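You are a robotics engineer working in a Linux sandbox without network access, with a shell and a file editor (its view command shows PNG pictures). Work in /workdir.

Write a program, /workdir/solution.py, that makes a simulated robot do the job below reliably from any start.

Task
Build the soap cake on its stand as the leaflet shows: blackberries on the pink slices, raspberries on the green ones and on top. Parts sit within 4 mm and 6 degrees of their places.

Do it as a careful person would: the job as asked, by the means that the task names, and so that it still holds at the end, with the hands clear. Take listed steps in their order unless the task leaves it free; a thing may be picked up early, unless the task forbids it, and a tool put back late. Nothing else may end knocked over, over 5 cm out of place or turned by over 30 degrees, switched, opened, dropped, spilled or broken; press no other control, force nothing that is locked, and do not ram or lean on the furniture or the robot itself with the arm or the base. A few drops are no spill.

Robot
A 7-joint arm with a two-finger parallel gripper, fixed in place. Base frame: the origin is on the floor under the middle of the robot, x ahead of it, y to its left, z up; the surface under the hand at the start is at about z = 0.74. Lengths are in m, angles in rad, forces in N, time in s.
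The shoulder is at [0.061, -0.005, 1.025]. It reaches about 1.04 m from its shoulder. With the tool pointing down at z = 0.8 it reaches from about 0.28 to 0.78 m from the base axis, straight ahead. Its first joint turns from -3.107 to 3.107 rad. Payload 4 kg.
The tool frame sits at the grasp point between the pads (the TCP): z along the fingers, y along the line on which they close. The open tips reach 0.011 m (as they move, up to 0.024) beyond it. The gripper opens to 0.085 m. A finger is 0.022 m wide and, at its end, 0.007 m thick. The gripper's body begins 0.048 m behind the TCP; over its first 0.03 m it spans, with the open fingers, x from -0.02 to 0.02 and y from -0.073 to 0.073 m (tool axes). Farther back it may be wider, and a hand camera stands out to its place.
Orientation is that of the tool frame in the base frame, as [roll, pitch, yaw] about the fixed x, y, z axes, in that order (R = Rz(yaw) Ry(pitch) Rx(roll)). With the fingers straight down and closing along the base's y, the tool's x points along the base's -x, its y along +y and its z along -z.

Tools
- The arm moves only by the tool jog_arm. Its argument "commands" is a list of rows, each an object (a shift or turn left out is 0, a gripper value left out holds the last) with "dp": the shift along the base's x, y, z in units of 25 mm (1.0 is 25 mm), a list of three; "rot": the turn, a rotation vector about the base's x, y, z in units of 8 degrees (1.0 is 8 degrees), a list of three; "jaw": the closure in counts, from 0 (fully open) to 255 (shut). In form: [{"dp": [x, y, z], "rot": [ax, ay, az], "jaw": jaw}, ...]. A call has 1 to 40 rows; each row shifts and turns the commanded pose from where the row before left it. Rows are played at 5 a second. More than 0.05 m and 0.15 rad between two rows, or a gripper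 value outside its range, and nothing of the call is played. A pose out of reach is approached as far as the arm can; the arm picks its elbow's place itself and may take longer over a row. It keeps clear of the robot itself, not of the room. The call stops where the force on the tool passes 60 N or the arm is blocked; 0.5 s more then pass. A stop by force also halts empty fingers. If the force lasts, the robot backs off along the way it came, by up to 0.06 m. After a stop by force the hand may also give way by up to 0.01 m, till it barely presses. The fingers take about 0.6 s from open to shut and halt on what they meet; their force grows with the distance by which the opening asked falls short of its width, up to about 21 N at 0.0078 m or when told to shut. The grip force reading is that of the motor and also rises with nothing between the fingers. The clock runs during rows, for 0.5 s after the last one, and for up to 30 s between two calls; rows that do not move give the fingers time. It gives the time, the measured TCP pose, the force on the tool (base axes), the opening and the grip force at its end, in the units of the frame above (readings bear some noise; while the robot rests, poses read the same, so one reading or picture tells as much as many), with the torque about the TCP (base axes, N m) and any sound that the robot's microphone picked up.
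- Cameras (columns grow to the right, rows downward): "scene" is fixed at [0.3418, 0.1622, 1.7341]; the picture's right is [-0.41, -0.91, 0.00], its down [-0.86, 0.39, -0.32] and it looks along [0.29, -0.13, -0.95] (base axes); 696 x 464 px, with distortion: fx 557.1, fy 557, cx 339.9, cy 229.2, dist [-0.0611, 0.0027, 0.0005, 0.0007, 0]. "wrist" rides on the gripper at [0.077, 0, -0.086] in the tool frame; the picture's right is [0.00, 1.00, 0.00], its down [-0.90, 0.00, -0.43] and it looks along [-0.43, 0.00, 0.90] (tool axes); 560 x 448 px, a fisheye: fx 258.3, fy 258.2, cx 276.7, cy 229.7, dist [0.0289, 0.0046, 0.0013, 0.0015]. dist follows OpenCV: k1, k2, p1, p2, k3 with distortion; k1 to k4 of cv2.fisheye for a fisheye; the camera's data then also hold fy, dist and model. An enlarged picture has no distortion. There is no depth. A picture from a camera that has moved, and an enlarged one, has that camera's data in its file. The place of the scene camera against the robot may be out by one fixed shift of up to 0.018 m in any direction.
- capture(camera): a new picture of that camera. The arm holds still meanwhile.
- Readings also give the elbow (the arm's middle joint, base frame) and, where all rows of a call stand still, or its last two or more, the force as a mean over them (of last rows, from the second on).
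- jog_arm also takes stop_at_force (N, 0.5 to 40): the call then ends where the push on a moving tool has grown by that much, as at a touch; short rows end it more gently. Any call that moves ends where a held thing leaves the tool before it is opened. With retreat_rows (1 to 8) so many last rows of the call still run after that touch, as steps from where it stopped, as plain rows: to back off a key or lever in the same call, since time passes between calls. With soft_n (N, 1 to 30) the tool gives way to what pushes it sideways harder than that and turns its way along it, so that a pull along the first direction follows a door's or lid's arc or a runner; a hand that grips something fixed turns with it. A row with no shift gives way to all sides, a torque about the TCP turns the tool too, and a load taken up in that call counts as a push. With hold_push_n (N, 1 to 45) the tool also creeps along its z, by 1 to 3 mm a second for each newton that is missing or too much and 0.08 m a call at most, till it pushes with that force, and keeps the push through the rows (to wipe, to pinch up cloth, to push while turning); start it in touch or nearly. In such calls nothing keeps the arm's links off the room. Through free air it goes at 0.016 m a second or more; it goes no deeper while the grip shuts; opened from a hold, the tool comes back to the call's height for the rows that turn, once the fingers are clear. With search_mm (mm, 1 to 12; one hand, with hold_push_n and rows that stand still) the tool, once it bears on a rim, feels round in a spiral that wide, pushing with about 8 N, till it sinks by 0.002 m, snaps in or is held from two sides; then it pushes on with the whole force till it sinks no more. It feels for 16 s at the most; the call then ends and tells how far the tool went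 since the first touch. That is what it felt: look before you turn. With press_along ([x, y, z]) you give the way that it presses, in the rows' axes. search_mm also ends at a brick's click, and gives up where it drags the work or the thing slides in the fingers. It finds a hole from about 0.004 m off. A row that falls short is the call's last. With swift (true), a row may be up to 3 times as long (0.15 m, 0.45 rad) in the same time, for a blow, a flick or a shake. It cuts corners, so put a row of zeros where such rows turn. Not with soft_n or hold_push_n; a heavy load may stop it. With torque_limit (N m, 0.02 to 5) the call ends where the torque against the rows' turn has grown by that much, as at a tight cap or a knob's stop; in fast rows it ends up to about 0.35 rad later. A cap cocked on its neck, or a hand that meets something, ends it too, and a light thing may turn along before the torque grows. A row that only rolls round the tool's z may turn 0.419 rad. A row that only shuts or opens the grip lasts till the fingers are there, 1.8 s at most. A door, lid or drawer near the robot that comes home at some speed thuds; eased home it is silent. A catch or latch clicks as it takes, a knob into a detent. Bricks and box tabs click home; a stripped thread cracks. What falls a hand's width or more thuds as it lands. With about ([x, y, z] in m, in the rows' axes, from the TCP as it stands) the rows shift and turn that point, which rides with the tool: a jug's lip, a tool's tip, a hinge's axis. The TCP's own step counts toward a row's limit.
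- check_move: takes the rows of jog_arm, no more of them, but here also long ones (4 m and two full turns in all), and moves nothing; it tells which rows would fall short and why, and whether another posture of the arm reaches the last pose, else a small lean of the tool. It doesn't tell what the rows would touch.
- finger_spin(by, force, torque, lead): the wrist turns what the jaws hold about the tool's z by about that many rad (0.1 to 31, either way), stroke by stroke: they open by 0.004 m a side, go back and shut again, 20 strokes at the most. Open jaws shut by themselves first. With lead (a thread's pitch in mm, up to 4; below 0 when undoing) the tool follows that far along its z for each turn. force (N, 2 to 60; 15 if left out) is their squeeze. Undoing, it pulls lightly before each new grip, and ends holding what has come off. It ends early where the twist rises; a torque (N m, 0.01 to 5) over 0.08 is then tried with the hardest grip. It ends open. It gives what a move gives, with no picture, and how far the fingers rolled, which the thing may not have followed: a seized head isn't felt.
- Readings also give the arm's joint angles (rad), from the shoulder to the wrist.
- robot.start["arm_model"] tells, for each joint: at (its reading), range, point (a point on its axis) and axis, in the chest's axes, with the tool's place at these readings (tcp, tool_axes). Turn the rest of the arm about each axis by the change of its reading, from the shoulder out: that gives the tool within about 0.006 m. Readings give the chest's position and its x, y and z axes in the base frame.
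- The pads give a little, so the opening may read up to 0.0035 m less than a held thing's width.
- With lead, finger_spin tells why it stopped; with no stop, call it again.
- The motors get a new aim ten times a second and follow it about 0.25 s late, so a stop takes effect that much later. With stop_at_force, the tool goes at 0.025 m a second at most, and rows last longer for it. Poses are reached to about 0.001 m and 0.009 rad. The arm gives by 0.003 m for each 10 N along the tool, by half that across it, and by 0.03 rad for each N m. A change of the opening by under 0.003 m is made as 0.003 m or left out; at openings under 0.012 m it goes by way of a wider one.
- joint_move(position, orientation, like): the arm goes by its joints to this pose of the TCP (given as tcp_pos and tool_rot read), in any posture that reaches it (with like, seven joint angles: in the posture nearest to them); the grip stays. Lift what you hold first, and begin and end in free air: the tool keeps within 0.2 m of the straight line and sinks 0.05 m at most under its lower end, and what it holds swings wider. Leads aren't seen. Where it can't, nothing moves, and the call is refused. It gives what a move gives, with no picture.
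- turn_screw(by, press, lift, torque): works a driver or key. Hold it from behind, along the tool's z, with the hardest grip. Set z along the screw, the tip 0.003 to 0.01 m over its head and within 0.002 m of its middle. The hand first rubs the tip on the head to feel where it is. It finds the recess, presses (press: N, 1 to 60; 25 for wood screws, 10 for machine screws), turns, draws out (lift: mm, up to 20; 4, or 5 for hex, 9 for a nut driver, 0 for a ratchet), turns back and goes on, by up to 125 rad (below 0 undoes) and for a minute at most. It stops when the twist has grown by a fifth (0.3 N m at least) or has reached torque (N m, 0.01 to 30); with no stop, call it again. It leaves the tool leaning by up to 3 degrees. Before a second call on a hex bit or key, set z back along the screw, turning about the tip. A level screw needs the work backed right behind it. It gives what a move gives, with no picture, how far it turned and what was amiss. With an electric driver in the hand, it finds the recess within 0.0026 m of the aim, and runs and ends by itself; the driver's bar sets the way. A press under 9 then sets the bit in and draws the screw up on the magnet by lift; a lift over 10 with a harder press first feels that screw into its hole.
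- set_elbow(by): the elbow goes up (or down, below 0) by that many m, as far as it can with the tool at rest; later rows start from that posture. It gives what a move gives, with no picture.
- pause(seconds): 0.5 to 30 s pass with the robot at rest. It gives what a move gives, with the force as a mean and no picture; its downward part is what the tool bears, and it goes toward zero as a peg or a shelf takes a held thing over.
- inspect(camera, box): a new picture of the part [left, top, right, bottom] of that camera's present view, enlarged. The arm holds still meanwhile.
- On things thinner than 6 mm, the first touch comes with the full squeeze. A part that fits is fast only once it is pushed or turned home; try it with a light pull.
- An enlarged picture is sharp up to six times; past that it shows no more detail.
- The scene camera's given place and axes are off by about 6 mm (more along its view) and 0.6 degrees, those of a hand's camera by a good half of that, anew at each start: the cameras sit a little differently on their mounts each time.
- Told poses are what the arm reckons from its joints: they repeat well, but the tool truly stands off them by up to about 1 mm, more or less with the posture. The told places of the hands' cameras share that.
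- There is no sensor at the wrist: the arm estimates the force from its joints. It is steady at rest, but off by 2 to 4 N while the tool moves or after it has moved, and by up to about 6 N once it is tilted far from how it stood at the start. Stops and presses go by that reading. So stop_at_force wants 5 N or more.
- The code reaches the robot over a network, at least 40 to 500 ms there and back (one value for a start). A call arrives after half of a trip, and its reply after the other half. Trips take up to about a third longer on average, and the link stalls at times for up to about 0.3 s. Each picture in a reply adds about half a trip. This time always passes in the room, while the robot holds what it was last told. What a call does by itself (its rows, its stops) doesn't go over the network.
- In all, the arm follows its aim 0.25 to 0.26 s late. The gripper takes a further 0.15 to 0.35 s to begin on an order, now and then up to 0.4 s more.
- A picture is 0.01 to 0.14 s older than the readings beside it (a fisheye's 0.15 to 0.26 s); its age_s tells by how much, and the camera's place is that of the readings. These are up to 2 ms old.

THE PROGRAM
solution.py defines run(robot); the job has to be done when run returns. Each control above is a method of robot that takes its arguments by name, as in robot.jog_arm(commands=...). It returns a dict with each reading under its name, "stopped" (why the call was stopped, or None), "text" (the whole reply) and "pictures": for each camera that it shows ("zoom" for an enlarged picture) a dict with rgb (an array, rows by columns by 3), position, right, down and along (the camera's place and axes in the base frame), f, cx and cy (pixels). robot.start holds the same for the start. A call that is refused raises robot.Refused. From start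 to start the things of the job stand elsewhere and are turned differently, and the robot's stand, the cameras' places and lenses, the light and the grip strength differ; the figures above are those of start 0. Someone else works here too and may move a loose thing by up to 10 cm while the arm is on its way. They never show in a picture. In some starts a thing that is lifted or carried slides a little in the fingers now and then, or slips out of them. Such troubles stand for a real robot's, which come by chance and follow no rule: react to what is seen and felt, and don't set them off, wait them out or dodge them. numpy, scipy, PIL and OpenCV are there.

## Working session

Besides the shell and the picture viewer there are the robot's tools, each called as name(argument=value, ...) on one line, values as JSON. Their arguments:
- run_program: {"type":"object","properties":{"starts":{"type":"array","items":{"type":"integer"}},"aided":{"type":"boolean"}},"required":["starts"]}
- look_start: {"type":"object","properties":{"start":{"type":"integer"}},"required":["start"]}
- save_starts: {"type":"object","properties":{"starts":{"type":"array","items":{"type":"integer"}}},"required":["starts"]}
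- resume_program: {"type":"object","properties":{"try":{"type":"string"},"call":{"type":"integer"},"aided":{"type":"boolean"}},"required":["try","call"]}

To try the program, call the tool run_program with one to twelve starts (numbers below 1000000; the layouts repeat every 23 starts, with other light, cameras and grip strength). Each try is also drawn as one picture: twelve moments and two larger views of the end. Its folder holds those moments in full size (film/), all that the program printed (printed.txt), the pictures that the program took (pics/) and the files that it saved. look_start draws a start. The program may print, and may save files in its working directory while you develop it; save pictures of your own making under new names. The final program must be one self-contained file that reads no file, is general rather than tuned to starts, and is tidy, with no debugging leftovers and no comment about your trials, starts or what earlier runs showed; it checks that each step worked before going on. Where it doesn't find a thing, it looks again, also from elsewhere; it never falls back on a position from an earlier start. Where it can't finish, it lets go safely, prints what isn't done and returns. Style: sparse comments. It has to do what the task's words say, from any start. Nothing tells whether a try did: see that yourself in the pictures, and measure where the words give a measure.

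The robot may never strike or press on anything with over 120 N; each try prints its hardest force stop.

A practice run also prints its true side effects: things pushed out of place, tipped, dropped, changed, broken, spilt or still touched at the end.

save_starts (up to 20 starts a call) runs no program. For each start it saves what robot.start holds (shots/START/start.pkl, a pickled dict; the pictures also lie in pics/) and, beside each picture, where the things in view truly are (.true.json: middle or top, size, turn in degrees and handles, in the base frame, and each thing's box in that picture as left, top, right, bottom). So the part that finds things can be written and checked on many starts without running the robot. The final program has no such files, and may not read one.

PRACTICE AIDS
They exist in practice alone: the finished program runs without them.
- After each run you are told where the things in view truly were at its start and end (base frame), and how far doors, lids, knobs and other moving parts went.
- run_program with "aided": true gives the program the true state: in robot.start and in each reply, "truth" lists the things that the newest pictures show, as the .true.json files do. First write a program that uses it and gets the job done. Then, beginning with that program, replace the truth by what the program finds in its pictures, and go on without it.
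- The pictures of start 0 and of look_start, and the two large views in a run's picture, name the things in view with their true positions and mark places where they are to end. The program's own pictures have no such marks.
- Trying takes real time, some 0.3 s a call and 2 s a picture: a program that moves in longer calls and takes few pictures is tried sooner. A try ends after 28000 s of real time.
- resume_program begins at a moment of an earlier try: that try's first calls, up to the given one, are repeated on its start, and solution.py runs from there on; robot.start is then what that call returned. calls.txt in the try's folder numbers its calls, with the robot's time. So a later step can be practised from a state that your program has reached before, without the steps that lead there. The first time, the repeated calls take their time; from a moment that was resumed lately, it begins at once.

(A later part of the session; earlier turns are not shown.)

```bash
cd /workdir && cat src/f_job.py
```

```text
# ---------------------------------------------------------------- the job

LOOKOUTS = [(0.46, 0.15), (0.62, 0.32), (0.70, 0.05), (0.64, -0.28), (0.46, -0.25)]
MORE_LOOKOUTS = [(0.56, -0.08), (0.70, -0.14), (0.69, 0.22), (0.52, 0.42), (0.40, 0.30), (0.40, 0.0),
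                 (0.6, -0.33)]
OVERVIEW = [117, 50, 437, 370]
LOOKOUT_HEIGHT, CAMERA_DOWN = 1.05, 0.44


def ball(centre, radius):
    return centre + radius * np.vstack([np.eye(3), -np.eye(3)])


class Job:
    def __init__(self, robot):
        self.arm = Arm(robot)
        self.bench = self.planner = None
        self.held = self.in_hand = None
        self.last_seen = self.arm.pose[:3, 3]
        self.unchecked = self.cake_lost = False
        self.stops = 0

    # -- moving and looking

    def outline(self):
        """Points on the hand and on what it holds, in tool axes."""
        points = hand_points(self.arm.opening)
        if self.held:
            points = np.vstack([points, apply(self.in_hand, self.held.kind.solid.corners)])
        return points

    def check_hold(self):
        if self.held and self.arm.opening < self.held.kind.width - 0.005:
            name, self.held = self.held.kind.name, None
            self.last_seen, self.unchecked = self.arm.pose[:3, 3], True
            raise Surprise(f"the {name} slipped out of the fingers")

    def travel(self, goal):
        """Goes straight up, over all things and straight down to the goal."""
        path = between(self.arm.pose, goal)
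        heights = np.array([pose[2, 3] for pose in path]) + 0.03 * self.stops
        if self.bench:
            outline = self.outline()
            heights += [self.bench.headroom(apply(pose, outline)) for pose in path]
        apart = abs(np.arange(len(path)) - np.arange(len(path))[:, None])
        heights = (heights - 0.02 * np.maximum(apart - 1, 0)).max(1)
        path = [shifted(pose, (z - pose[2, 3]) * UP) for pose, z in zip(path, heights)]
        path = path[:1] + path + [path[-1], goal, goal]
        cramped = self.bench and min(elbow_room(pose, self.bench.shelf) for pose in path) < 0.22
        for leg in np.array_split(path, len(path) // (7 if cramped else 20) + 1):
            self.arm.raise_elbow()
            arrived = self.arm.follow(list(leg))
            self.check_hold()
            if not arrived:
                self.stops += 1
                self.unchecked = True
                raise (Surprise if self.stops < 3 else Stuck)(f"the arm was {self.arm.state['stopped']}")

    def overview(self, spot):
        self.travel(hand((*spot, LOOKOUT_HEIGHT), min(bearing(spot), 0), CAMERA_DOWN))
        if not self.held:
            self.arm.set_opening(FULL_OPENING)
        return self.arm.enlarge(OVERVIEW)

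    def look_round(self, point, radius, aslant=False):
        """Views of a place from three sides, or aslant from five."""
        arm, views = self.arm, []
        headings, distance, slant = ((2.5, 1.25, 0, -1.25, -2.5), 0.22, 0.37) if aslant else (
            (2, 0, -2), 0.12 + radius, -0.1)
        side = np.copysign(1, wrap(hand_coordinates(arm.pose)[3] - bearing(point)))
        for heading in headings:
            for lean in (0, 0.15, -0.15, 0.3, -0.3, 0.45, 0.6):
                tool = arm.viewpoint(point, distance, side * heading, lean, slant)
                tool = shifted(tool, self.bench.headroom(apply(tool, self.outline())) * UP)
                if strain(tool) < 1 and elbow_room(tool, self.bench.shelf) > ELBOW_ROOM:
                    self.travel(tool)
                    views.append(arm.look_at(ball(point, radius)))
                    break
        return views

    # -- finding things

    def calibrate_on(self, stand):
        """Finds how the camera sits and where exactly the stand is; false if that fails."""
        arm, views = self.arm, []
        centre = stand.pose[:3, 3] + STAND.height * UP
        for distance, heading, lean in ((0.26, 0, 0), (0.22, -1.7, 0), (0.2, 0, CAMERA_DOWN),
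                                        (0.2, 0, -0.1), (0.22, 1.7, 0)):
            self.travel(arm.viewpoint(centre, distance, heading, lean))
            views.append(arm.look_at(centre + circle(0.115)))
        edges = calibrate(arm.camera, stand, views)
        stand.pose = frame(stand.pose[:3, 3], rib_yaw(stand, views))
        note("calibrated", views[0], [stand], edges=edges, yaw=np.degrees(yaw_of(stand.pose)))
        return edges > 0.4

    def prepare(self):
        """Looks the bench over."""
        camera = self.arm.camera
        self.arm.unwind()
        for spots in (LOOKOUTS, LOOKOUTS + MORE_LOOKOUTS):
            camera.error = np.eye(4)
            views = [self.overview(spot) for spot in spots]
            camera.balance(views)
            stand = find_stand(views)
            if stand and self.calibrate_on(stand):
                break
        else:
            raise Stuck("the stand is not to be seen")
        self.bench = Bench(stand, views)
        self.planner = Planner(self.bench, camera)
        for view in views:
            self.bench.take_stock(view, 0.6)
        for part in self.bench.loose:
            part.doubtful = False
        return True

    def find_cake(self):
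        """Finds the stand anew, with what is built on it."""
        bench = self.bench
        stand = (find_stand([self.overview(spot) for spot in LOOKOUTS])
                 or find_stand([self.overview(spot) for spot in MORE_LOOKOUTS]))
        if not stand:
            raise Stuck("the stand is not to be seen")
        bench.move_cake(frame(stand.pose[:3, 3], yaw_of(bench.stand.pose)))
        views = self.look_round(stand.middle, 0.12)
        fit([stand], views, np.array([0.01, 0.01, 0, 0, 0, 0]), reaches=(0.012, 0.008, 0.004, 0.002))
        turns = np.radians(np.arange(-44, 45, 0.5))
        poses = np.array([frame(stand.pose[:3, 3], yaw_of(bench.stand.pose) + turn) for turn in turns])
        scores = sum(agreement(view, part.kind, poses @ inverse(bench.stand.pose) @ part.pose)[0]
                     for view in views for part in bench.cake if part.kind in SLICES)
        empty = frame(stand.pose[:3, 3], rib_yaw(stand, views))
        bench.move_cake(poses[scores.argmax()] if bench.cake[1:] else empty)
        note("found cake", views[0], bench.cake, yaw=np.degrees(yaw_of(bench.stand.pose)))
        self.cake_lost, self.unchecked = False, True

    def search(self, kind):
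        """Looks from more and more places till enough parts of a kind are found."""
        bench = self.bench
        first = np.clip(self.last_seen[:2] - [0.07, 0], [0.40, -0.2], [0.66, 0.38])
        spots = [first] + sorted(LOOKOUTS, key=lambda spot: np.linalg.norm(spot - first)) + MORE_LOOKOUTS
        for least in (0.8, 0.6):
            tried = []
            for spot in spots:
                if not bench.lacks(kind):
                    return
                view = self.overview(spot)
                bench.take_stock(view, least)
                note("search", view, bench.loose, kind=kind.name, lacks=bench.lacks(kind))
                for pixel in bench.patches(view, kind.colour, bench.loose):
                    point = bench.meet(view, pixel)
                    if bench.lacks(kind) and all(np.linalg.norm(point - other) > 0.03 for other in tried):
                        tried.append(point)
                        self.locate(kind, point, least - 0.2)
        if bench.lacks(kind):
            raise Stuck(f"a {kind.name} is not to be found")

    def locate(self, kind, point, least):
        """Finds a part near a point, however it lies."""
        bench = self.bench
        views = self.look_round(point, kind.solid.radius + 0.035)
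        rays = []
        for view in views:
            view.colours[bench.explained(view, bench.loose)] = HIDDEN
            pixels = np.argwhere(view.colours == kind.colour)[:, ::-1]
            if len(pixels) > 100:
                rays.append((view.eye, unit(view.rays(np.median(pixels, axis=0)))))
        if len(rays) < 2:
            return
        across = [np.eye(3) - np.outer(ray, ray) for _, ray in rays]
        centre = np.linalg.solve(sum(across), sum(a @ eye for a, (eye, _) in zip(across, rays)))
        parts = [Part(kind, pose) for pose in any_poses(views, kind, centre)]
        for view in views:
            view.sort_colours()
        spread, others = np.array([0.004] * 3 + [0.1 * (kind not in BERRIES)] * 3), bench.things()[1:]
        for part in parts:
            fit([part], views, spread, others=others)
            edges = fit([part], views, spread, reaches=(0.003, 0.0015), others=others)
            part.match = colour_share(views, part, others)[0] * (0.4 + 0.6 * edges)
        part = max(parts, key=lambda part: part.match)
        note("locate", views[0], [part], match=part.match, tilt=np.degrees(tilt_of(part.pose)), n=len(views))
        if part.match > least:
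            bench.lay_down(part)
            bench.add(part)

    def examine(self, berry):
        """Looks whether a berry stands or lies; true if that is settled."""
        others = self.bench.things(but=berry)
        self.last_seen = berry.middle
        self.arm.set_opening(FULL_OPENING)
        views = self.look_round(berry.middle, 0.03, aslant=True)
        if not views:
            return False
        fit_berry(berry, views, 0.012, others)
        if colour_share(views, berry, others)[0] < 0.5:
            self.bench.loose.remove(berry)
            raise Surprise(f"the {berry.kind.name} is not where it was")
        self.bench.lay_down(berry)
        lying, all_round = bare_foot(views, berry, others)
        if lying is None:
            berry.doubtful = not all_round
        else:
            berry.pose = lying
        return all_round or lying is not None

    def sight(self, part, span):
        """Finds a loose part anew from close by."""
        kind, others = part.kind, self.bench.things(but=part)
        self.last_seen = part.middle
        view = self.arm.look_at(ball(part.middle, kind.solid.radius + span))
        turning = not kind.round or (tilt_of(part.pose) > 0.3 and kind not in BERRIES)
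        poses = spun(part.pose, part.middle, np.radians([-16, -8, 0, 8, 16] if turning else [0]))
        part.pose = best_pose(view, kind, poses, span, span / 4, others=others)[0]
        edges = fit([part], [view], np.array([0.003, 0.003, 0, 0, 0, 0.1 * turning]), others=others)
        share = colour_share([view], part, others)[0]
        note("sight", view, [part], share=share, edges=edges)
        if min(share, edges) < 0.4 or share + edges < 1.2:
            self.bench.loose.remove(part)
            raise Surprise(f"the {kind.name} is not where it was")

    def sight_held(self, view):
        """Finds how the held part sits in the fingers; false if it can't go on the cake like that.

        The distance of a round part shows poorly, so it is corrected only after a clear slide."""
        part, others = self.held, self.bench.things()
        part.pose = view.tool @ self.in_hand
        before = part.pose  # dbg
        middle = part.middle
        sight, closing = unit(middle - view.eye), view.tool[:3, 1]
        if part.kind in BERRIES:
            shifts = np.outer(np.arange(-0.009, 0.0091, 0.0005), unit(np.cross(closing, UP)))
            pose = best_outline([view], part, shifts, others)
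            slid = np.linalg.norm(pose - part.pose) > 0.0027
            note("held", view, [Part(part.kind, pose)], slid=slid, shift=(pose - part.pose)[:3, 3] @ view.tool[:3, :3] * 1000)
            self.in_hand = inverse(view.tool) @ pose if slid else self.in_hand
            return not slid
        axes = np.array([unit(np.cross(closing, sight)), closing, sight])
        start = best_pose(view, part.kind, [part.pose], 0.009, 0.003, axes[:2] * [[1], [0]], others)[0]
        start = start if np.linalg.norm(start - part.pose) > 0.003 else part.pose
        free = None  # dbg
        for depth in (0.004, 0):
            part.pose = start
            edges = fit([part], [view], np.array([0.004, 0.001, depth, 0, 0.05, 0]), axes.T, others=others)
            free = (part.middle - middle) @ sight * 1000 if depth else free  # dbg
            if part.kind in SLICES or np.linalg.norm(part.middle - middle) > 0.0035:
                break
        self.in_hand = inverse(view.tool) @ part.pose
        note("held", view, [part], edges=edges, share=colour_share([view], part, others)[0], free=free, shift=(part.middle - middle) @ view.tool[:3, :3] * 1000, pitch=np.degrees(turn_between(before, part.pose) @ closing))
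        return edges > 0.3

    def sight_cake(self, views):
        """Finds where the cake stands as seen from here."""
        bench = self.bench
        guides = [part for part in bench.cake if part.kind in (STAND, *SLICES)]
        others = [thing for thing in bench.things() + [self.held] if thing and thing not in guides]
        guides = [Part(part.kind, part.pose) for part in guides]
        edges = fit(guides, views, np.array([0.002, 0.002, 0.0001, 0, 0, 0]), others=others)
        note("cake", views[0], guides, edges=edges, shift=(guides[0].pose - bench.stand.pose)[:3, 3] * 1000)
        if edges < 0.3:
            self.cake_lost = True
            raise Surprise("the stand is not where it was")
        bench.move_cake(shifted(guides[0].pose, 0.5 * (TABLE - guides[0].pose[2, 3]) * UP))

    # -- checking

    def measure(self, place, views):
        """The part in a place as the views show it; None if it isn't there."""
        kind, others = place.kind, self.bench.things(but=place.part)
        part = Part(kind, place.part.pose)
        if kind in BERRIES:
            edges = fit_berry(part, views, 0.007, others)
        else:
            height, turn = 0.002 * (len(views) > 1 or kind in SLICES), 0.03 * (kind in SLICES)
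            edges = fit([part], views, np.array([0.003, 0.003, height, 0.02, 0.02, turn]), others=others)
        share, seen = colour_share(views, part, others)
        note("measure", views[0], [part], n=len(views), edges=edges, share=share, seen=seen, miss=(inverse(place.pose) @ part.pose)[:3, 3] * 1000, used=place.miss(part.pose))
        return part if share * (0.4 + 0.6 * edges) > 0.45 or seen < 0.15 else None

    def check_cake(self):
        """Looks at the cake from all sides; what is not in its place counts as loose again."""
        bench = self.bench
        views = self.look_round(bench.stand.pose[:3, 3] + 0.09 * UP, 0.1)
        self.sight_cake(views)
        for place in [place for place in bench.places if place.part]:
            self.last_seen = place.part.middle
            part = place.base.part and self.measure(place, views)
            place.part = None
            if not part:
                note("misplaced", views[0], [], kind=place.kind.name)  # dbg
                continue
            laden = any(other.part for other in bench.places if other.base is place)
            if place.holds(part) or laden or not self.planner.possible_grips([part], top_grips):
                place.accept(part)
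            else:
                note("misplaced", views[0], [part], used=place.miss(part.pose))
                bench.loose.append(part)
        self.unchecked = False

    # -- handling

    def pick(self, part, grip):
        arm, kind = self.arm, part.kind

        def tool(height):
            return shifted(part.pose @ grip, height * way_out(part.pose @ grip))

        arm.set_opening(min(arm.opening, kind.width + PLAY))
        self.travel(tool(HOVER))
        arm.set_opening(kind.width + PLAY)
        self.sight(part, 0.012)
        for height in (HOVER / 2, 0):
            if not arm.feel_to(tool(height)):
                arm.follow([tool(HOVER)] * 2)
                self.bench.loose.remove(part)
                raise Surprise("the fingers met something")
            self.sight(part, 0.006)
        arm.settle(tool(0), np.zeros(3), 0.0012)
        arm.set_opening(0)
        self.bench.loose.remove(part)
        if abs(arm.opening - kind.width) > (0.005 if part.doubtful else 0.003):
            note("bad grip", opening=arm.opening)
            arm.set_opening(max(arm.opening + RELEASE, kind.width + PLAY))
            arm.follow([tool(HOVER)] * 2)
            raise Surprise(f"the {kind.name} is not held well")
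        meant, seen = inverse(grip), inverse(arm.pose) @ part.pose
        middle = apply(meant, kind.solid.middle)
        slack = np.r_[apply(seen, kind.solid.middle) - middle, turn_between(meant, seen)]
        self.held, self.in_hand = part, twist(slack * [1, 0, 1, 0, 1, 0], middle) @ meant
        note("gripped", opening=arm.opening, slack=slack[:3] * 1000, lean=np.arccos(-grip[2, 2]))

    def let_go(self):
        """Opens a little and lifts the hand off the part."""
        arm, part = self.arm, self.held
        part.pose = arm.pose @ self.in_hand
        arm.set_opening(part.kind.width + RELEASE)
        self.held = None
        arm.follow([shifted(arm.pose, 0.04 * UP)] * 2, 0.015)
        return part

    def put(self, place, seat):
        """Brings the held part down into its place; false if it would not go in."""
        arm, kind = self.arm, place.kind

        def tool(height, nudge=0.0):
            pose = place.pose @ seat @ inverse(self.in_hand)
            return shifted(pose, height * UP + nudge * unit(np.cross(pose[:3, 1], UP)))

        body = apply(place.pose @ seat, kind.body.corners)
        entry = self.bench.rise(body + 0.003 * UP, 0.003) + 0.003
        self.travel(tool(entry + 0.012))
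        place.tries += 1
        for nudge in np.array([0, 0, 1, -1]) * (0.0012 if kind in SLICES else 0.002):
            view = arm.look_at(np.vstack([ball(arm.pose[:3, 3], 0.03), place.pose[:3, 3] + circle(0.09)]))
            if not self.sight_held(view):
                return False
            self.sight_cake([view])
            if self.planner.effort(self.held, place.pose @ seat, inverse(self.in_hand), RELEASE) == np.inf:
                return False
            foot = self.in_hand[:3, 3]
            clear = arm.settle(tool(entry, nudge), foot, 0.0007)
            if clear and kind in SLICES:
                clear = arm.settle(tool(0.007, nudge), foot, 0.0005)
            if clear:
                arm.feel_to(tool(0 if kind in BERRIES else -0.001, nudge), 0.002)
            self.check_hold()
            note("put", short=(arm.pose - tool(0))[:3, 3] * 1000, entry=entry * 1000)
            if arm.pose[2, 3] < tool(0.0022 if place.tries < 2 else 0.0035)[2, 3]:
                return True
            arm.follow([tool(entry + 0.012)] * 2, 0.015)
            self.check_hold()
        return False

    def set_aside(self):
        """Stands the held part on a free spot."""
        arm, part = self.arm, self.held
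        spot = self.bench.free_spot()
        pose = self.planner.rest(part, inverse(self.in_hand), spot)[1]
        if pose is None:
            pose = arm.pose @ self.in_hand
            pose[:3, 3] = spot
        self.travel(shifted(pose @ inverse(self.in_hand), HOVER * UP))
        self.sight_held(arm.look_at(ball(arm.pose[:3, 3], 0.05)))
        tool = pose @ inverse(self.in_hand)
        lowest = apply(tool, self.outline())[:, 2].min()
        if arm.feel_to(shifted(tool, (spot[2] + 0.008 - lowest) * UP)):
            arm.feel_to(shifted(tool, (spot[2] - 0.002 - lowest) * UP), 0.002)
        self.check_hold()
        self.last_seen = self.let_go().middle
        note("aside", None, [part], tilt=np.degrees(tilt_of(part.pose)))
        if tilt_of(part.pose) < 0.7 or part.kind in BERRIES:
            upright = frame(np.r_[part.middle[:2], spot[2]], yaw_of(part.pose))
            self.bench.loose.append(Part(part.kind, upright @ frame(-part.kind.solid.middle * [1, 1, 0])))

    def fetch(self, places):
        """Takes a part for one of the places, unless one turns out to be in its place."""
        self.search(places[0].kind)
        for place, part in itertools.product(places, self.bench.loose):
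            if part.kind is place.kind and place.holds(part) and not part.doubtful:
                self.bench.loose.remove(part)
                place.accept(part)
                return
        part, grip = self.planner.choose(places)
        if not (part.doubtful and tilt_of(part.pose) < 0.3 and self.examine(part)):
            self.pick(part, grip)

    def deliver(self, places):
        """Sets the held part in one of the places and looks how it sits, or else sets it aside."""
        places = [place for place in places if place.kind is self.held.kind]
        _, place, seat = self.planner.seat(self.held, inverse(self.in_hand), places)
        if not (place and self.put(place, seat)):
            self.unchecked |= place is not None
            self.set_aside()
            return
        place.part = self.let_go()
        place.part.pose, place.error = place.pose, None
        view = self.arm.look_at(place.pose[:3, 3] + circle(0.08))
        self.sight_cake([view])
        part = self.measure(place, [view])
        self.unchecked |= len(places) == 1 or not (part and place.holds(part))

    def advance(self):
        """Does the next thing that is due; true once the cake is done."""
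        places = self.bench.next_places()
        if self.cake_lost:
            self.find_cake()
        elif self.held:
            self.deliver(places)
        elif self.unchecked:
            self.check_cake()
        elif places:
            self.fetch(places)
        else:
            return True
        return False

    def withdraw(self):
        """Puts down what is still held and takes the hand clear."""
        if self.held:
            self.set_aside()
        self.travel(hand((*LOOKOUTS[0], LOOKOUT_HEIGHT)))
        return True

    def report(self):
        if not self.bench:
            print("Not done: nothing of the cake is built.")
            return
        faults = []
        for place in self.bench.places:
            if not place.part:
                faults.append(f"a {place.kind.name} is missing")
            elif place.error is None:
                faults.append(f"a {place.kind.name} is not checked")
            elif place.error > 1:
                faults.append(f"a {place.kind.name} is out of place")
        print(f"Not done: {', '.join(faults)}." if faults else "The cake is built.")


def persist(robot, action, tries):
    """Repeats an action till it is done; false if it can't be."""
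    for _ in range(tries):
        try:
            if action():
                return True
        except Surprise as surprise:
            note("surprise", why=str(surprise))
            print(f"Looking again: {surprise}.")
        except (Stuck, robot.Refused) as problem:
            note("stuck", why=str(problem))
            print(f"Giving up: {problem}.")
            break
    return False


def run(robot):
    job = Job(robot)
    if persist(robot, job.prepare, 3):
        persist(robot, job.advance, 150)
    persist(robot, job.withdraw, 3)
    job.report()
```

```bash
cd /workdir && cat src/c_bench.py src/d_arm.py
```

```text
# ---------------------------------------------------------------- the bench

CELL = 0.003
PLAN = np.stack(np.mgrid[0.25:0.96:CELL, -0.7:0.7:CELL, 0:1], -1)[:, :, 0]


def disc(radius):
    size = 2 * int(round(radius / CELL)) + 1
    return cv2.getStructuringElement(cv2.MORPH_ELLIPSE, (size, size))


def plan_points(cells):
    """Places on the table for (column, row) cells of the plan."""
    return PLAN[0, 0] + np.c_[cells[:, ::-1] * CELL, np.full(len(cells), TABLE)]


def regions(mask, least_area):
    opened = cv2.morphologyEx(mask.astype(np.uint8), cv2.MORPH_OPEN, disc(0.004))
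    outlines = cv2.findContours(opened, cv2.RETR_EXTERNAL, cv2.CHAIN_APPROX_SIMPLE)[0]
    outlines = [o for o in outlines if cv2.contourArea(o) * CELL ** 2 > least_area]
    return sorted(outlines, key=cv2.contourArea, reverse=True)


def plan_colours(views, z):
    """Which colours some view shows at each cell of the plan at this height."""
    seen = np.array([view.colours_at(PLAN + z * UP) for view in views])
    return [(seen == colour).any(0) for colour in range(HIDDEN)]


def fixture(name, points):
    return Part(Kind(name, OTHER, points), np.eye(4))


def find_stand(views):
    colours = plan_colours(views, TABLE + STAND.height)
    inside, outside = disc(0.084) * 1.0, disc(0.111) - np.pad(disc(0.099), 4) * 1.0
    cake = (colours[STEEL] | colours[PINK] | colours[GREEN] | colours[CREAM]) & ~colours[MAT]
    score = cv2.filter2D(cake * 1.0, -1, inside / inside.sum())
    score += 0.5 * cv2.filter2D(colours[MAT] * 1.0, -1, outside / outside.sum())
    cell = np.unravel_index(score.argmax(), score.shape)
    if score[cell] < 0.9:
        return None
    return Part(STAND, frame(PLAN[cell] + TABLE * UP))


class Place:
    """Where a part belongs, in the axes of the part that carries it."""

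    def __init__(self, kind, base, pose):
        self.kind, self.base, self.local = kind, base, pose
        self.part, self.error, self.tries = None, None, 0

    @property
    def pose(self):
        return self.base.part.pose @ self.local

    def miss(self, pose):
        """How much of the tolerance a part with this pose uses."""
        middle = self.kind.body.middle
        distance = np.linalg.norm(apply(pose, middle) - apply(self.pose, middle))
        angle = tilt_of(pose) if self.kind.round else np.linalg.norm(turn_between(self.pose, pose))
        return max(distance / TOLERANCE, angle / TURN_TOLERANCE)

    def holds(self, part):
        """Whether a part sits well enough; one that is freshly set has to leave a margin."""
        fresh = self.error is None and self.tries < 3
        return self.miss(part.pose) < (1 if not fresh else 0.8 if self.kind in BERRIES else 0.65)

    def accept(self, part):
        self.part, self.error = part, self.miss(part.pose)
        part.pose = shifted(self.pose, (part.pose - self.pose)[:3, 3] * [0.5, 0.5, 0])


def leaflet_steps(stand):
    """The places of the cake, step by step."""
    ground = Place(STAND, None, None)
    ground.part = stand

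    def slices(kind, first):
        return [Place(kind, ground, frame(yaw=first + k * np.pi / 2) @ frame((SLICE_RADIUS, 0, STAND_FLOOR)))
                for k in range(4)]

    def on_top(kind, bases):
        return [Place(kind, base, frame((base.kind.seat, 0, base.kind.height))) for base in bases]

    pink, green = slices(PINK_SLICE, 0), slices(GREEN_SLICE, np.pi / 4)
    core = [Place(CORE, ground, frame(STAND_FLOOR * UP))]
    tier = on_top(TIER, core)
    return [pink, green, core, tier, on_top(BLACKBERRY, pink), on_top(RASPBERRY, green),
            on_top(RASPBERRY, tier)]


class Bench:
    """What stands where."""

    def __init__(self, stand, views):
        self.stand, self.steps = stand, leaflet_steps(stand)
        self.loose, self.trays, self.rims, self.leaflet = [], [], [], []
        self.spare_spot = None
        colours = plan_colours(views, TABLE + TRAY_FLOOR)
        self.mat = cv2.morphologyEx(colours[MAT].astype(np.uint8), cv2.MORPH_OPEN, disc(0.003)) > 0
        self.mat_outline = cv2.convexHull(np.vstack(regions(self.mat, 0.01)))
        left_edge = plan_points(self.mat_outline[:, 0])[:, 1].max()
        self.shelf = np.array([0.25, left_edge - 0.76, 0])   # the corner of the rack on the robot's right
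        self.find_trays(colours[TRAY] | colours[STEEL])
        self.find_leaflet(colours[PAPER])

    def off_mat(self, point):
        cell = (point - PLAN[0, 0])[1::-1] / CELL
        return -cv2.pointPolygonTest(self.mat_outline, tuple(cell), True) * CELL

    def off_trays(self, point):
        foot = np.r_[point[:2], TABLE + TRAY_FLOOR / 2]
        return min([tray.distance(foot) for tray in self.trays] + [1.0])

    def find_trays(self, grey):
        beside_stand = np.linalg.norm((PLAN - self.stand.pose[:3, 3])[..., :2], axis=-1) > 0.108
        for outline in regions(grey & ~self.mat & beside_stand, 0.025):
            corners = plan_points(cv2.boxPoints(cv2.minAreaRect(outline)))
            middle = corners.mean(0)
            if self.off_mat(middle) > 0:
                continue
            self.trays.append(fixture("tray", np.vstack([corners, corners + TRAY_FLOOR * UP])))
            inner = corners + 0.005 * unit(middle - corners)
            for k in range(4):
                strip = np.array([corners[k], corners[k - 1], inner[k], inner[k - 1]])
                self.rims.append(fixture("rim", np.vstack([strip, strip + 0.01 * UP])))

    def find_leaflet(self, paper):
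        """The leaflet stands on its edge nearest to the stand and leans back from there."""
        for outline in regions(paper & ~self.mat, 0.01)[:1]:
            corners = plan_points(cv2.approxPolyDP(cv2.convexHull(outline), 2.5, True)[:, 0])
            sides = np.roll(corners, -1, axis=0) - corners
            normals = np.cross(sides, UP)
            normals *= np.sign(((corners.mean(0) - corners) * normals).sum(1))[:, None]
            k = (normals @ unit(corners.mean(0) - self.stand.pose[:3, 3])).argmax()
            back, along = unit(normals[k]), unit(sides[k])
            foot = corners[k] + np.array([-0.012 * along, sides[k] + 0.012 * along]) - 0.003 * back
            wedge = np.vstack([foot, foot + 0.14 * back + 0.27 * UP, foot + 0.2 * back])
            self.leaflet = [fixture("leaflet", wedge)]

    @property
    def places(self):
        return [place for step in self.steps for place in step]

    @property
    def cake(self):
        return [self.stand] + [place.part for place in self.places if place.part]

    def move_cake(self, stand_pose):
        motion = stand_pose @ inverse(self.stand.pose)
        for part in self.cake:
            part.pose = motion @ part.pose

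    def things(self, but=None):
        return [thing for thing in self.cake + self.loose + self.leaflet if thing is not but]

    def level(self, point):
        """The height of the table or tray under a point."""
        return TABLE + TRAY_FLOOR * (self.off_trays(point) < 0)

    def lay_down(self, part):
        """Puts a part that is seen at about the table's height exactly on it."""
        gap = apply(part.pose, part.kind.body.corners)[:, 2].min() - self.level(part.middle)
        if gap < 0.005:
            part.pose = shifted(part.pose, -gap * UP)

    def near(self, points, within, but):
        for thing in self.things(but) + self.rims:
            apart = np.linalg.norm(points[:, :2] - thing.middle[:2], axis=1)
            close = apart < thing.kind.solid.radius + within
            if close.any():
                yield thing, points[close]

    def clearance(self, points, but=None):
        gaps = [thing.distance(close).min() for thing, close in self.near(points, 0.02, but)]
        return min(gaps + [0.02])

    def rise(self, points, margin, but=None):
        """How far the points have to go up to clear everything by the margin."""
        rises = [thing.exit(close, UP, margin).max() for thing, close in self.near(points, margin, but)]
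        return max(rises + [0.0])

    def headroom(self, points, but=None):
        """How far the points have to go up to pass over all things, even ones that were moved."""
        return max(self.rise(points, 0.012, but), TABLE + 0.07 - points[:, 2].min())

    def free_spot(self, but=None):
        """A place on the mat or a tray, in easy reach, with room for a part and the hand."""
        spots = box(np.arange(0.40, 0.69, 0.02), self.shelf[1] + np.arange(0.18, 0.73, 0.02), [TABLE + 0.008])
        room = np.min([thing.distance(spots) for thing in self.things(but)]
                      + [rim.distance(spots) + 0.04 for rim in self.rims]
                      + [[0.04 - self.off_mat(spot) for spot in spots]], axis=0)
        awkward = 1.5 * (np.linalg.norm(spots[:, :2], axis=1) - 0.55) ** 2
        spot = spots[(np.minimum(room, 0.1) - awkward).argmax()]
        return np.r_[spot[:2], self.level(spot)]

    def explained(self, view, known):
        """The pixels whose colour is that of a known thing there."""
        pixels = np.zeros(view.colours.shape, bool)
        for thing in self.cake[1:] + self.leaflet + known:
            if apply(inverse(view.pose), thing.middle)[2] > 0.05:
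                inside = np.zeros(view.colours.shape, np.uint8)
                view.paint(inside, thing.corners, 1, margin=0.002)
                alike = LIKENESS[np.unique(thing.kind.spots[:, 6]).astype(int)].sum(0) > 0.5
                pixels |= (inside > 0) & (alike[view.colours] | (thing in self.leaflet))
        return pixels

    def meet(self, view, pixel):
        """Where a part that shows at the pixel would lie: on the cake or on the table."""
        points = view.on_level(pixel, np.arange(0.16, 0.014, -0.005)[:, None] + TABLE)
        gaps = np.min([thing.distance(points) for thing in self.cake], axis=0)
        return next(iter(points[gaps < 0.008]), points[-1])

    def patches(self, view, colour, known):
        """The middles of the patches of a colour that no known thing accounts for, largest first."""
        size = {PURPLE: 0.012, RED: 0.012, CREAM: 0.04}.get(colour, 0.03)
        width = int(size * view.f / (view.eye[2] - TABLE))
        mask = ((view.colours == colour) & ~self.explained(view, known)).astype(np.uint8)
        mask = cv2.morphologyEx(mask, cv2.MORPH_OPEN, np.ones((3, 3)))
        if colour != CREAM:
            mask = cv2.morphologyEx(mask, cv2.MORPH_CLOSE, np.ones((width // 2 | 1,) * 2))
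        density = cv2.GaussianBlur(mask.astype(np.float32), (0, 0), 0.4 * width)
        middles = []
        for _ in range(10):
            _, top, _, pixel = cv2.minMaxLoc(density)
            if top < 0.25:
                break
            cv2.circle(density, pixel, int(1.3 * width), 0, -1)
            if self.off_mat(view.on_level(np.array(pixel), TABLE + 0.02)) < 0.04:
                middles.append(np.array(pixel))
        return middles

    def identify(self, view, kind, pixel, yaws):
        """The part of this kind, upright on the table, that best matches a patch of colour."""
        point = view.on_level(pixel, TABLE + kind.solid.middle[2])
        poses = [frame(np.r_[point[:2], self.level(point)], yaw) for yaw in yaws]
        pose, score = best_pose(view, kind, poses, 0.4 * kind.body.radius, 0.1 * kind.body.radius)
        part = Part(kind, pose)
        part.match = 0.0
        if score > 0.5:
            edges = fit([part], [view], np.array([0.005, 0.005, 0, 0, 0, 0.1]), reaches=(0.004, 0.003))
            share, seen = colour_share([view], part)
            part.match = share * (0.5 + 0.5 * edges) * min(1, 0.2 + seen) * (1 - spill(view, part))
        return part

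    def take_stock(self, view, least):
        """Brings the list of loose parts up to date with the upright ones that a view shows."""
        for part in list(self.loose):
            share, seen = colour_share([view], part, self.things(but=part))
            if share < 0.3 and seen > 0.6:
                self.loose.remove(part)
        for colour in (GREEN, PINK, PURPLE, RED, CREAM):
            for pixel in self.patches(view, colour, [part for part in self.loose if part.match > 0.85]):
                found = [self.identify(view, kind, pixel, yaws) for kind in KINDS if kind.colour == colour
                         for yaws in ([[0]] if kind.round else np.radians(range(0, 360, 15)).reshape(4, -1))]
                part = max(found, key=lambda part: part.match)
                if part.match > least:
                    self.add(part)

    def add(self, part):
        """Lists a loose part unless something surer is in its place."""
        rivals = [thing for thing in self.things()
                  if thing.distance(part.middle) < 0.003 or part.distance(thing.middle) < 0.003]
        if all(rival in self.loose and rival.match < part.match for rival in rivals):
            part.doubtful &= all(rival.doubtful for rival in rivals)
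            self.loose = [other for other in self.loose if other not in rivals] + [part]

    def next_places(self):
        """The empty places of the first step that isn't done."""
        for step in self.steps:
            empty = [place for place in step if not place.part]
            if empty:
                return empty
        return []

    def parts_for(self, place):
        """The parts for a place. The raspberry that lies apart from the trays is kept for the top."""
        parts = [part for part in self.loose if part.kind is place.kind]
        if place.kind is RASPBERRY and len(parts) > 1:
            if self.spare_spot is None:
                self.spare_spot = max((part.middle for part in parts), key=self.off_trays)
            parts.sort(key=lambda part: np.linalg.norm(part.middle - self.spare_spot))
            return parts[:1] if place.base.kind is TIER else parts[1:]
        return parts

    def neighbours(self, parts):
        return [other for other in self.loose if other not in parts
                and any(np.linalg.norm(other.middle - part.middle) < 0.09 for part in parts)]

    def lacks(self, kind):
        """Whether fewer parts of a kind are known to lie about than the cake still needs."""
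        needed = sum(place.kind is kind and not place.part for place in self.places)
        return sum(part.kind is kind for part in self.loose) < needed


# ---------------------------------------------------------------- the arm

SHOULDER = np.array([0.06, 0.0, 1.025])
UPPER_ARM, FOREARM, HAND_LENGTH = 0.421, 0.314, 0.31
ELBOW_ROOM = 0.14
FULL_OPENING, JAW_COUNT = 0.0853, 0.000335


class Surprise(Exception):
    """Things are not as expected, so the robot has to look again."""


class Stuck(Exception):
    """The robot knows no way to go on."""


def hand(position, heading=0.0, lean=0.0, roll=0.0):
    """A tool pose with the fingers down and the camera toward the heading."""
    return frame(position, heading, -lean, roll) @ FLIP


def bearing(point):
    return np.arctan2(point[1], point[0] - SHOULDER[0])


def hand_coordinates(tool):
    """The arguments of hand(), with the heading as the last joint has to take it."""
    heading, pitch, roll = Rotation.from_matrix((tool @ FLIP)[:3, :3]).as_euler("ZYX")
    ahead = bearing(tool[:3, 3])
    return np.r_[tool[:3, 3], ahead + wrap(heading - ahead), -pitch, roll]


def to_wrist(tool):
    return tool[:3, 3] - HAND_LENGTH * tool[:3, 2] - SHOULDER


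def elbow_room(tool, corner):
    """How far to the left of an upright corner the arm passes, with its elbow up."""
    return np.cross(corner - SHOULDER, unit(to_wrist(tool) * [1, 1, 0]))[2]


def strain(tool):
    """How near a pose is to what the arm can do with its elbow up; 1 is the limit."""
    wrist = to_wrist(tool)
    span = np.linalg.norm(wrist)
    cosine = (FOREARM ** 2 + span ** 2 - UPPER_ARM ** 2) / (2 * FOREARM * span)
    slope = np.arcsin(wrist[2] / span) - np.arccos(np.clip(cosine, -1, 1))
    forearm = np.cos(slope) * unit(wrist * [1, 1, 0]) + np.sin(slope) * UP
    bend = np.arccos(forearm @ tool[:3, 2])
    axis = np.cross(forearm, tool[:3, 2])
    roll = np.arctan2(axis @ tool[:3, 0], -axis @ tool[:3, 1])
    return max((span - 0.6) / 0.108, (0.45 - span) / 0.15, abs(bend - 1.15) / 0.83, abs(roll) / 2.9)


def between(start, end, step=0.03):
    """Poses from start to end that are a row apart, turning the way the wrist can."""
    start, end = hand_coordinates(start), hand_coordinates(end)
    rows = max(np.linalg.norm((end - start)[:3]) / step, abs(end - start)[3:].sum() / 0.135)
    return [hand(c[:3], *c[3:]) for c in np.linspace(start, end, int(rows) + 2)]


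class Arm:
    def __init__(self, robot):
        self.robot, self.state = robot, robot.start
        self.camera = Camera(robot.start["pictures"]["wrist"], self.pose)

    @property
    def pose(self):
        return frame(self.state["tcp_pos"], *self.state["tool_rot"][::-1])

    @property
    def opening(self):
        return self.state["grip_width"]

    def unwind(self):
        """Takes the posture in which the wrist can turn equally far both ways."""
        self.state = self.robot.joint_move(position=[0.5, 0.0, 1.05], orientation=[np.pi, 0.0, 0.0],
                                           like=[0.0, 0.6, 0.0, 1.4, 0.0, 1.1, 0.0])

    def raise_elbow(self):
        """Keeps the elbow over the arm, clear of the things beside the robot."""
        sideways = unit(np.cross(to_wrist(self.pose), UP))
        if abs((self.state["elbow"] - SHOULDER) @ sideways) > 0.05:
            self.state = self.robot.set_elbow(by=0.2)

    def follow(self, poses, step=0.045, **options):
        """Goes through the poses in one call; false if it was stopped on the way."""
        rows = []
        for last, pose in zip([self.pose] + poses, poses):
            shift, turn = pose[:3, 3] - last[:3, 3], turn_between(last, pose)
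            count = int(max(np.linalg.norm(shift) / step, np.linalg.norm(turn) / 0.148)) + 1
            rows += count * [{"dp": (shift / count / 0.025).tolist(),
                              "rot": (turn / count / np.radians(8)).tolist()}]
        self.state = self.robot.jog_arm(commands=rows, **options)
        return not self.state["stopped"]

    def feel_to(self, pose, step=0.005):
        """Goes slowly to the pose; false if it met something."""
        step = max(step, np.linalg.norm(pose[:3, 3] - self.pose[:3, 3]) / 35)
        return self.follow([pose, pose], step, stop_at_force=7)

    def settle(self, pose, point, within):
        """Corrects till a point that rides with the tool is where the pose puts it."""
        for _ in range(8):
            miss = (apply(self.pose, point) - apply(pose, point)) * [1, 1, 0.5]
            if np.linalg.norm(miss) < within and np.linalg.norm(turn_between(self.pose, pose)) < 0.012:
                break
            if not self.feel_to(pose):
                return False
        return True

    def set_opening(self, opening):
        if abs(opening - self.opening) > 0.002:
            jaw = int(np.clip(round((FULL_OPENING - opening) / JAW_COUNT), 0, 255))
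            self.state = self.robot.jog_arm(commands=[{"jaw": jaw}, {}])

    def enlarge(self, window):
        reply = self.robot.inspect(camera="wrist", box=window)
        return View(self.camera, reply["pictures"]["zoom"], self.pose, self.opening)

    def look_at(self, points):
        return self.enlarge(self.camera.window(self.pose, points))

    def viewpoint(self, point, distance, heading, lean, slant=-0.1):
        """A tool pose, leaning back toward the robot, that shows the point slant below the picture's middle."""
        tool = hand((0, 0, 0), bearing(point) + heading)
        tool = shifted(tool, point - apply(tool @ self.camera.mount, distance * unit(np.array([0, slant, 1]))))
        axis = np.cross(unit((point - SHOULDER) * [1, 1, 0]), UP)
        return twist(np.r_[0, 0, 0, lean * axis], point) @ tool
```

```bash
cd /workdir && cat src/e_plan.py src/z_debug.py; sed -n 80,125p src/b_vision.py; cat x2.py; cat ev.sh; cat score.py
```

```text
# ---------------------------------------------------------------- planning grips

HOVER, PLAY, RELEASE = 0.07, 0.012, 0.008
TURNS = np.radians(range(0, 360, 20))


def closing_turns(kind):
    return TURNS if kind.round else (-np.pi / 2, np.pi / 2)


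def top_grips(kind):
    """Tool poses, in the part's axes, that hold it from above, each with a cost.

    The more the hand leans, the nearer the pads' lowest corner comes to the part's axis."""
    berry = kind in BERRIES
    leans = np.arange(0, 1.1, 0.15) if kind.round else (0, -0.15, 0.15, -0.3, 0.3)
    for turn, lean in itertools.product(closing_turns(kind), leans):
        side = np.copysign(0.011, lean)
        corner = -side * np.exp(-abs(lean) / (0.2 if berry else 0.45)), 0, kind.grip_height
        grip = frame(yaw=turn) @ hand(corner, 0, lean) @ frame((side, 0, -tip_depth(kind.width)))
        yield grip, (8 if berry else 3) * abs(lean)
        if berry and not lean:
            yield shifted(grip, (RING_HEIGHT + 0.001 - kind.grip_height) * UP), 20


def slanting_grips(kind):
    """Tool poses that hold a part from any side, for one that has fallen over."""
    widest = 0.003 * UP if kind in BERRIES else kind.solid.middle
    for turn, lean in itertools.product(closing_turns(kind), np.radians(range(-165, 166, 15))):
        for aside, depth, cost in ((0, 0.008, 0), (0, 0.005, 1), (0.004, 0.005, 2), (-0.004, 0.005, 2)):
            yield hand(widest, turn, lean) @ frame((aside, 0, depth - tip_depth(kind.width))), cost


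def way_out(tool):
    """The steepest way along which open fingers leave a part."""
    return unit(UP - tool[2, 1] * tool[:3, 1])


class Planner:
    def __init__(self, bench, camera):
        self.bench, self.camera = bench, camera

    def effort(self, part, pose, grip, play):
        """How awkward it is to hold the part so at this pose; infinite where it can't be done."""
        tool = pose @ grip
        if tool[2, 2] > -0.3:
            return np.inf
        reach = max(strain(tool), strain(shifted(tool, HOVER * way_out(tool))))
        room = elbow_room(tool, self.bench.shelf)
        if reach > 1 or room < ELBOW_ROOM:
            return np.inf
        points = apply(tool, np.vstack([hand_points(part.kind.width + more) for more in (0, play)]))
        gap = self.bench.clearance(points, but=part)
        if gap < 0.0004 or points[:, 2].min() < self.bench.level(pose[:3, 3]) + 0.001:
            return np.inf
        eye = (tool @ self.camera.mount)[:3, 3]
        hidden = screened(eye, apply(pose, part.kind.body.corners), self.bench.things(but=part)).mean()
        cramped = 0.004 / gap + 20 * max(0.2 - room, 0)
        return reach ** 2 + reach ** 8 + cramped + 2 * hidden + 12 * abs(tool[2, 1])

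    def seat(self, part, grip, places):
        """The least effort of setting the part in one of the places, that place and the pose in it."""
        best = np.inf, None, None
        if grip[2, 2] > -0.75 or part.doubtful:
            return best
        above = 0.0
        if part.kind in BERRIES:
            above = max(RING_HEIGHT + 0.0012 - apply(grip, hand_points(part.kind.width))[:, 2].min(), 0)
        for place, turn in itertools.product(places, TURNS if part.kind.round else [0]):
            pose = frame(above * UP, turn)
            effort = self.effort(part, place.pose @ pose, grip, RELEASE)
            if effort < best[0]:
                best = effort, place, pose
        return best

    def rest(self, part, grip, spot):
        """The least effort of setting the part down at a spot, and that pose.

        It is to end upright if it can, or else to lie so that the next grip can right it."""
        kind, closing = part.kind, grip[:3, 1]
        slant = 0.5 if kind in BERRIES else 0.25
        righting = [hand(kind.solid.middle, np.arctan2(closing[0], -closing[1]) + turn, -0.7) @ frame(-0.03 * UP)
                    for turn in (0, np.pi)]
        best = np.inf, None
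        for tilt, yaw in itertools.product((0, slant / 2, -slant / 2, slant, -slant, np.pi / 2, -np.pi / 2), TURNS):
            if best[0] < 15 * abs(tilt):
                break
            pose = frame(spot, yaw) @ twist(np.r_[0, 0, 0, tilt * closing])
            foot = apply(pose, kind.body.corners)[:, 2].min()
            drop = max(foot + 0.0012 - apply(pose @ grip, hand_points(kind.width + RELEASE))[:, 2].min(), 0)
            pose = shifted(pose, (spot[2] - foot + drop) * UP)
            effort = self.effort(part, pose, grip, RELEASE) + 15 * abs(tilt) + (drop / 0.003) ** 2
            if abs(tilt) > slant:
                effort += min(10, *(self.effort(part, pose, other, PLAY) for other in righting))
            elif not kind.round:
                effort += 2 * abs(np.sin(yaw - bearing(spot)))
            if effort < best[0]:
                best = effort, pose
        return best

    def possible_grips(self, parts, family):
        options = [(self.effort(part, part.pose, grip, PLAY) + cost, part, grip)
                   for part in parts for grip, cost in family(part.kind)]
        return sorted((option for option in options if option[0] < np.inf), key=lambda option: option[0])

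    def choose(self, places):
        """The part to take next and the grip on it.

        Where none can go straight to its place, one is to be set down better, or else one in its way."""
        parts = self.bench.parts_for(places[0])
        options = self.possible_grips(parts, top_grips)
        totals = [effort + self.seat(part, grip, places)[0] for effort, part, grip in options[:10]]
        if min(totals, default=np.inf) == np.inf:
            fallen = [part for part in parts if tilt_of(part.pose) > 0.3]
            options = options[:10] + self.possible_grips(fallen, slanting_grips)[:100]
            options = options or self.possible_grips(self.bench.neighbours(parts), top_grips)[:10]
            spots = {part: self.bench.free_spot(but=part) for part in {option[1] for option in options}}
            totals = [effort + self.rest(part, grip, spots[part])[0] for effort, part, grip in options]
        if min(totals, default=np.inf) == np.inf:
            raise Stuck(f"no {places[0].kind.name} can be taken")
        return options[np.argmin(totals)][1:]




# DEBUG TAIL
import pickle, time, traceback
_LOG = open("log.txt", "w")
_NOTES, _PICS, _JOB = [], [], []
np.set_printoptions(suppress=True, linewidth=220, precision=2)


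def _fmt(v):
    if isinstance(v, (float, np.floating)):
        return f"{v:.4g}" if abs(v) < 0.1 else f"{v:.2f}"
    if isinstance(v, (np.ndarray, list)):
        return "[" + " ".join(f"{x:.1f}" for x in np.ravel(v)) + "]"
    return str(v)


def note(tag, view=None, parts=(), **values):
    job = _JOB[0]
    name = parts[0].kind.name if parts else ""
    where = (parts[0].middle * 1000).round(1).tolist() if parts else ""
    print(f"c{_Spy.calls} {tag} {'v%d' % view.index if view else ''} {name} {where}",
          *[f"{k}={_fmt(v)}" for k, v in values.items()], file=_LOG, flush=True)
    _NOTES.append(dict(tag=tag, call=_Spy.calls, view=view and view.index, values=values,
                       parts=[(p.kind.name, p.pose) for p in parts], in_hand=job.in_hand,
                       cake=job.bench and [(p.kind.name, p.pose) for p in job.bench.cake],
                       loose=job.bench and [(p.kind.name, p.pose) for p in job.bench.loose],
                       held=job.held and (job.held.kind.name, job.held.pose)))


class _Spy:
    calls = 0

    def __init__(self, robot):
        self.robot, self.start, self.Refused = robot, robot.start, robot.Refused

    def __getattr__(self, name):
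        def call(**kw):
            if _Spy.calls > 950:
                raise RuntimeError("too many calls")
            reply = getattr(self.robot, name)(**kw)
            _Spy.calls += 1
            if name == "inspect":
                pic = dict(reply["pictures"]["zoom"])
                pic["rgb"] = cv2.imencode(".png", pic["rgb"])[1]
                _PICS.append(dict(pic=pic, truth=reply.get("truth"), w=_JOB[0].arm.opening))
            elif reply.get("stopped") or "sound" in reply["text"]:
                print(f"c{_Spy.calls}   STOP {name}", reply["stopped"], reply["tcp_pos"], reply["force"],
                      [l for l in reply["text"].split("\n") if "sound" in l], file=_LOG, flush=True)
            if "tcp_pos" in reply:
                _NOTES.append(dict(tag="call", name=name, call=_Spy.calls, kw=kw,
                                   reply={k: v for k, v in reply.items() if k not in ("pictures", "truth", "text")}))
            return reply
        return call


_view_init, _job_init, _run = View.__init__, Job.__init__, run


def _vinit(self, *a):
    _view_init(self, *a)
    self.index = len(_PICS) - 1


def _jinit(self, robot):
    _JOB.append(self)
    _job_init(self, robot)


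View.__init__, Job.__init__ = _vinit, _jinit


def run(robot):
    t0 = time.process_time()
    try:
        _run(_Spy(robot))
    except Exception:
        traceback.print_exc(file=_LOG)
        print("CRASH")
    cam = _JOB[0].arm.camera
    print("calls", _Spy.calls, "pics", len(_PICS), "cpu", round(time.process_time() - t0), "sim", _JOB[0].arm.state["time_s"], file=_LOG, flush=True)
    pickle.dump(dict(notes=_NOTES, pics=_PICS, camera=dict(vars(cam))), open("log.pkl", "wb"))
        self.colours = np.where(self.hidden, HIDDEN, COLOUR_TABLE[cell[..., 0], cell[..., 1]])

    @property
    def pose(self):
        return self.tool @ self.camera.mount @ self.camera.error

    @property
    def eye(self):
        return self.pose[:3, 3]

    def pixels(self, points):
        local = apply(inverse(self.pose), points)
        return local[..., :2] / np.maximum(local[..., 2:], 0.005) * self.f + self.centre

    def pixel_size(self, points):
        return np.maximum(apply(inverse(self.pose), points)[..., 2], 0.005) / self.f

    def rays(self, pixels):
        flat = (pixels - self.centre) / self.f
        return np.concatenate([flat, np.ones_like(flat[..., :1])], -1) @ self.pose[:3, :3].T

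    def on_level(self, pixels, z):
        rays = self.rays(pixels)
        return self.eye + rays * (z - self.eye[2]) / np.minimum(rays[..., 2:], -0.05)

    def colours_at(self, points):
        height, width = self.colours.shape
        at = np.clip(np.rint(self.pixels(points)), 0, [width - 1, height - 1]).astype(int)
        return self.colours[at[..., 1], at[..., 0]]

    def silhouette(self, corners):
        return corners[cv2.convexHull(self.pixels(corners).astype(np.float32), returnPoints=False)[:, 0]]

    def paint(self, image, points, value, margin=0.0):
        """Fills the outline of a convex body."""
        outline = cv2.convexHull(np.clip(self.pixels(points), -9999, 9999).round().astype(np.int32))
        cv2.fillConvexPoly(image, outline, value)
        if margin:
            thickness = 2 * margin / self.pixel_size(points.mean(0))
            cv2.polylines(image, [outline], True, value, int(np.clip(thickness, 1, 200)))

    def foreign(self, kind, lanes):
        """How unlike a kind's colour the picture is along lines of pixels, side by side."""
        hue = np.mean([self.sample(self.hue, lane) for lane in lanes], 0) - self.cast
        foreign = np.linalg.norm(hue - PUREST[kind.colour], axis=-1)
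        if kind in BERRIES:

def truth_of(job, part):
    view = job.arm.look_at(ball(part.middle, 0.05))
    t = min(_PICS[-1]["truth"], key=lambda t: np.linalg.norm(np.array(t["centre"]) - part.middle))
    if np.linalg.norm(np.array(t["centre"]) - part.middle) > 0.025:
        return note("truth", name="not listed")
    note("truth", c=np.array(t["centre"]) * 1000, tilt=t["tilt"], yaw=t["yaw"], name=t["name"])
    return t


def topple(job, part, yaw, spot=None):
    arm, bench = job.arm, job.bench
    options = [o for o in job.planner.possible_grips([part], top_grips) if 0.55 < np.arccos(-o[2][2, 2]) < 0.8]
    if not options:
        bench.loose.remove(part)
        bench.leaflet.append(part)
        raise Surprise("no leaning grip")
    job.pick(*options[0][1:])
    spot = bench.free_spot()
    grip = inverse(job.in_hand)
    best = np.inf, None
    for y in TURNS:
        pose = frame(spot, y) @ twist(np.r_[0, 0, 0, SIGN * 1.15 * grip[:3, 1]])
        pose = shifted(pose, (spot[2] + 0.004 - apply(pose, part.kind.body.corners)[:, 2].min()) * UP)
        e = job.planner.effort(part, pose, grip, RELEASE) + 3 * abs(wrap(np.arctan2(pose[1, 2], pose[0, 2]) - yaw))
        if e < best[0]:
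            best = e, pose
    job.planner.rest, keep = (lambda *a: best), job.planner.rest
    try:
        job.set_aside()
    finally:
        job.planner.rest = keep
    return spot


SIGN = -1


def _run(robot):
    job = Job(robot)
    job.prepare()
    arm, bench = job.arm, job.bench
    bench.lacks = lambda kind: False
    rng = np.random.default_rng(int(robot.start["tcp_pos"][0] * 1e4))
    for kind in (BLACKBERRY, RASPBERRY, BLACKBERRY, RASPBERRY, BLACKBERRY):
        try:
            if not any(p.kind is kind for p in bench.loose):
                continue
            part = min((p for p in bench.loose if p.kind is kind), key=lambda p: np.linalg.norm(p.middle[:2] - [0.65, 0]))
            home = part.pose[:3, 3].copy()
            spot = topple(job, part, rng.uniform(0, 6.3))
            part = bench.loose[-1]
            t = truth_of(job, part)
            place = Place(kind, bench.places[0].base, frame((0.056, 0, STAND_FLOOR)))
            for _ in range(8):
                bench.parts_for = lambda place: [part]
                if job.held:
                    job.set_aside()
                    part = bench.loose[-1]
                    truth_of(job, part)
                elif not part.doubtful:
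                    break
                else:
                    job.fetch([place])
            note("done", None, [part], doubtful=part.doubtful)
            if not part.doubtful:
                job.pick(*job.planner.possible_grips([part], top_grips)[0][1:])
                free, bench.free_spot = bench.free_spot, lambda: home
                job.set_aside()
                bench.free_spot = free
                part = bench.loose[-1]
            bench.loose.remove(part)
            bench.leaflet.append(part)
        except (Surprise, Stuck) as e:
            note("surprise", why=str(e))
            if job.held:
                job.set_aside()
#!/bin/bash
# events of runs
for d in "$@"; do echo "== $d: $(tail -1 runs/$d/log.txt)"; grep -E "surprise|misplaced|aside|locate|stuck|bad grip|Error|sound|left the|blocked|passed" runs/$d/log.txt | sed -e 's/; the commanded pose.*got//' -e 's/  */ /g' | cut -c1-${W:-130} | head -${N:-10}; done
from dev import *
# end state: truth (where listed) and own measures
for run in sys.argv[1:]:
    R=Run(run); M=[n for n in R.tagged('measure') if n['values']['n']>=2]
    if not M: print(run,'no check'); continue
    v=M[-1]['view']; M=[n for n in M if n['view']==v]
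    T=list({tuple(t['centre']):t for k in range(3) for t in R.D['pics'][min(v+k,len(R.D['pics'])-1)]['truth'] or []}.values())
    st=[t for t in T if t['name']=='cake stand']; out=''
    if st:
        c=np.array(st[0]['centre'])[:2]; y0=np.radians(st[0]['yaw'])+np.pi/2; worst={}
        for t in T:
            d=np.array(t['centre'])[:2]-c; a=np.arctan2(d[1],d[0]); k=np.round(wrap(a-y0)/(np.pi/4)); b=y0+k*np.pi/4; u=np.array([np.cos(b),np.sin(b)])
            if 'slice' in t['name']:
                e=np.linalg.norm(np.r_[d-0.056*u,t['centre'][2]-0.813]); ang=max(abs(wrap(t['yaw']-np.degrees(b),360)),t['tilt']); key='slice'
            elif 'berry' in t['name'] and np.linalg.norm(d)>0.02: e=np.linalg.norm(np.r_[d-0.0572*u,t['centre'][2]-0.8435]); ang=t['tilt']; key='berry'
            else: continue
            w=worst.setdefault(key,[0,0,0]); w[0]+=1; w[1]=max(w[1],round(e*1000,1)); w[2]=max(w[2],round(ang))
        out=' '.join(f"{k} n={w[0]} {w[1]}mm {w[2]}deg" for k,w in worst.items())
    own=[(n['parts'][0][0],n['values']['used']) for n in M]
    top=[u for (k,u),n in zip(own,M) if k in('core','tier') or n['parts'][0][1][2,3]>0.87]
    print(run,out,'| own n',len(M),'max',round(max(u for k,u in own),2),'top',np.round(top,2).tolist(),'|',open(f'runs/{run}/printed.txt').read().strip().split('\n')[-1][:80])
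```

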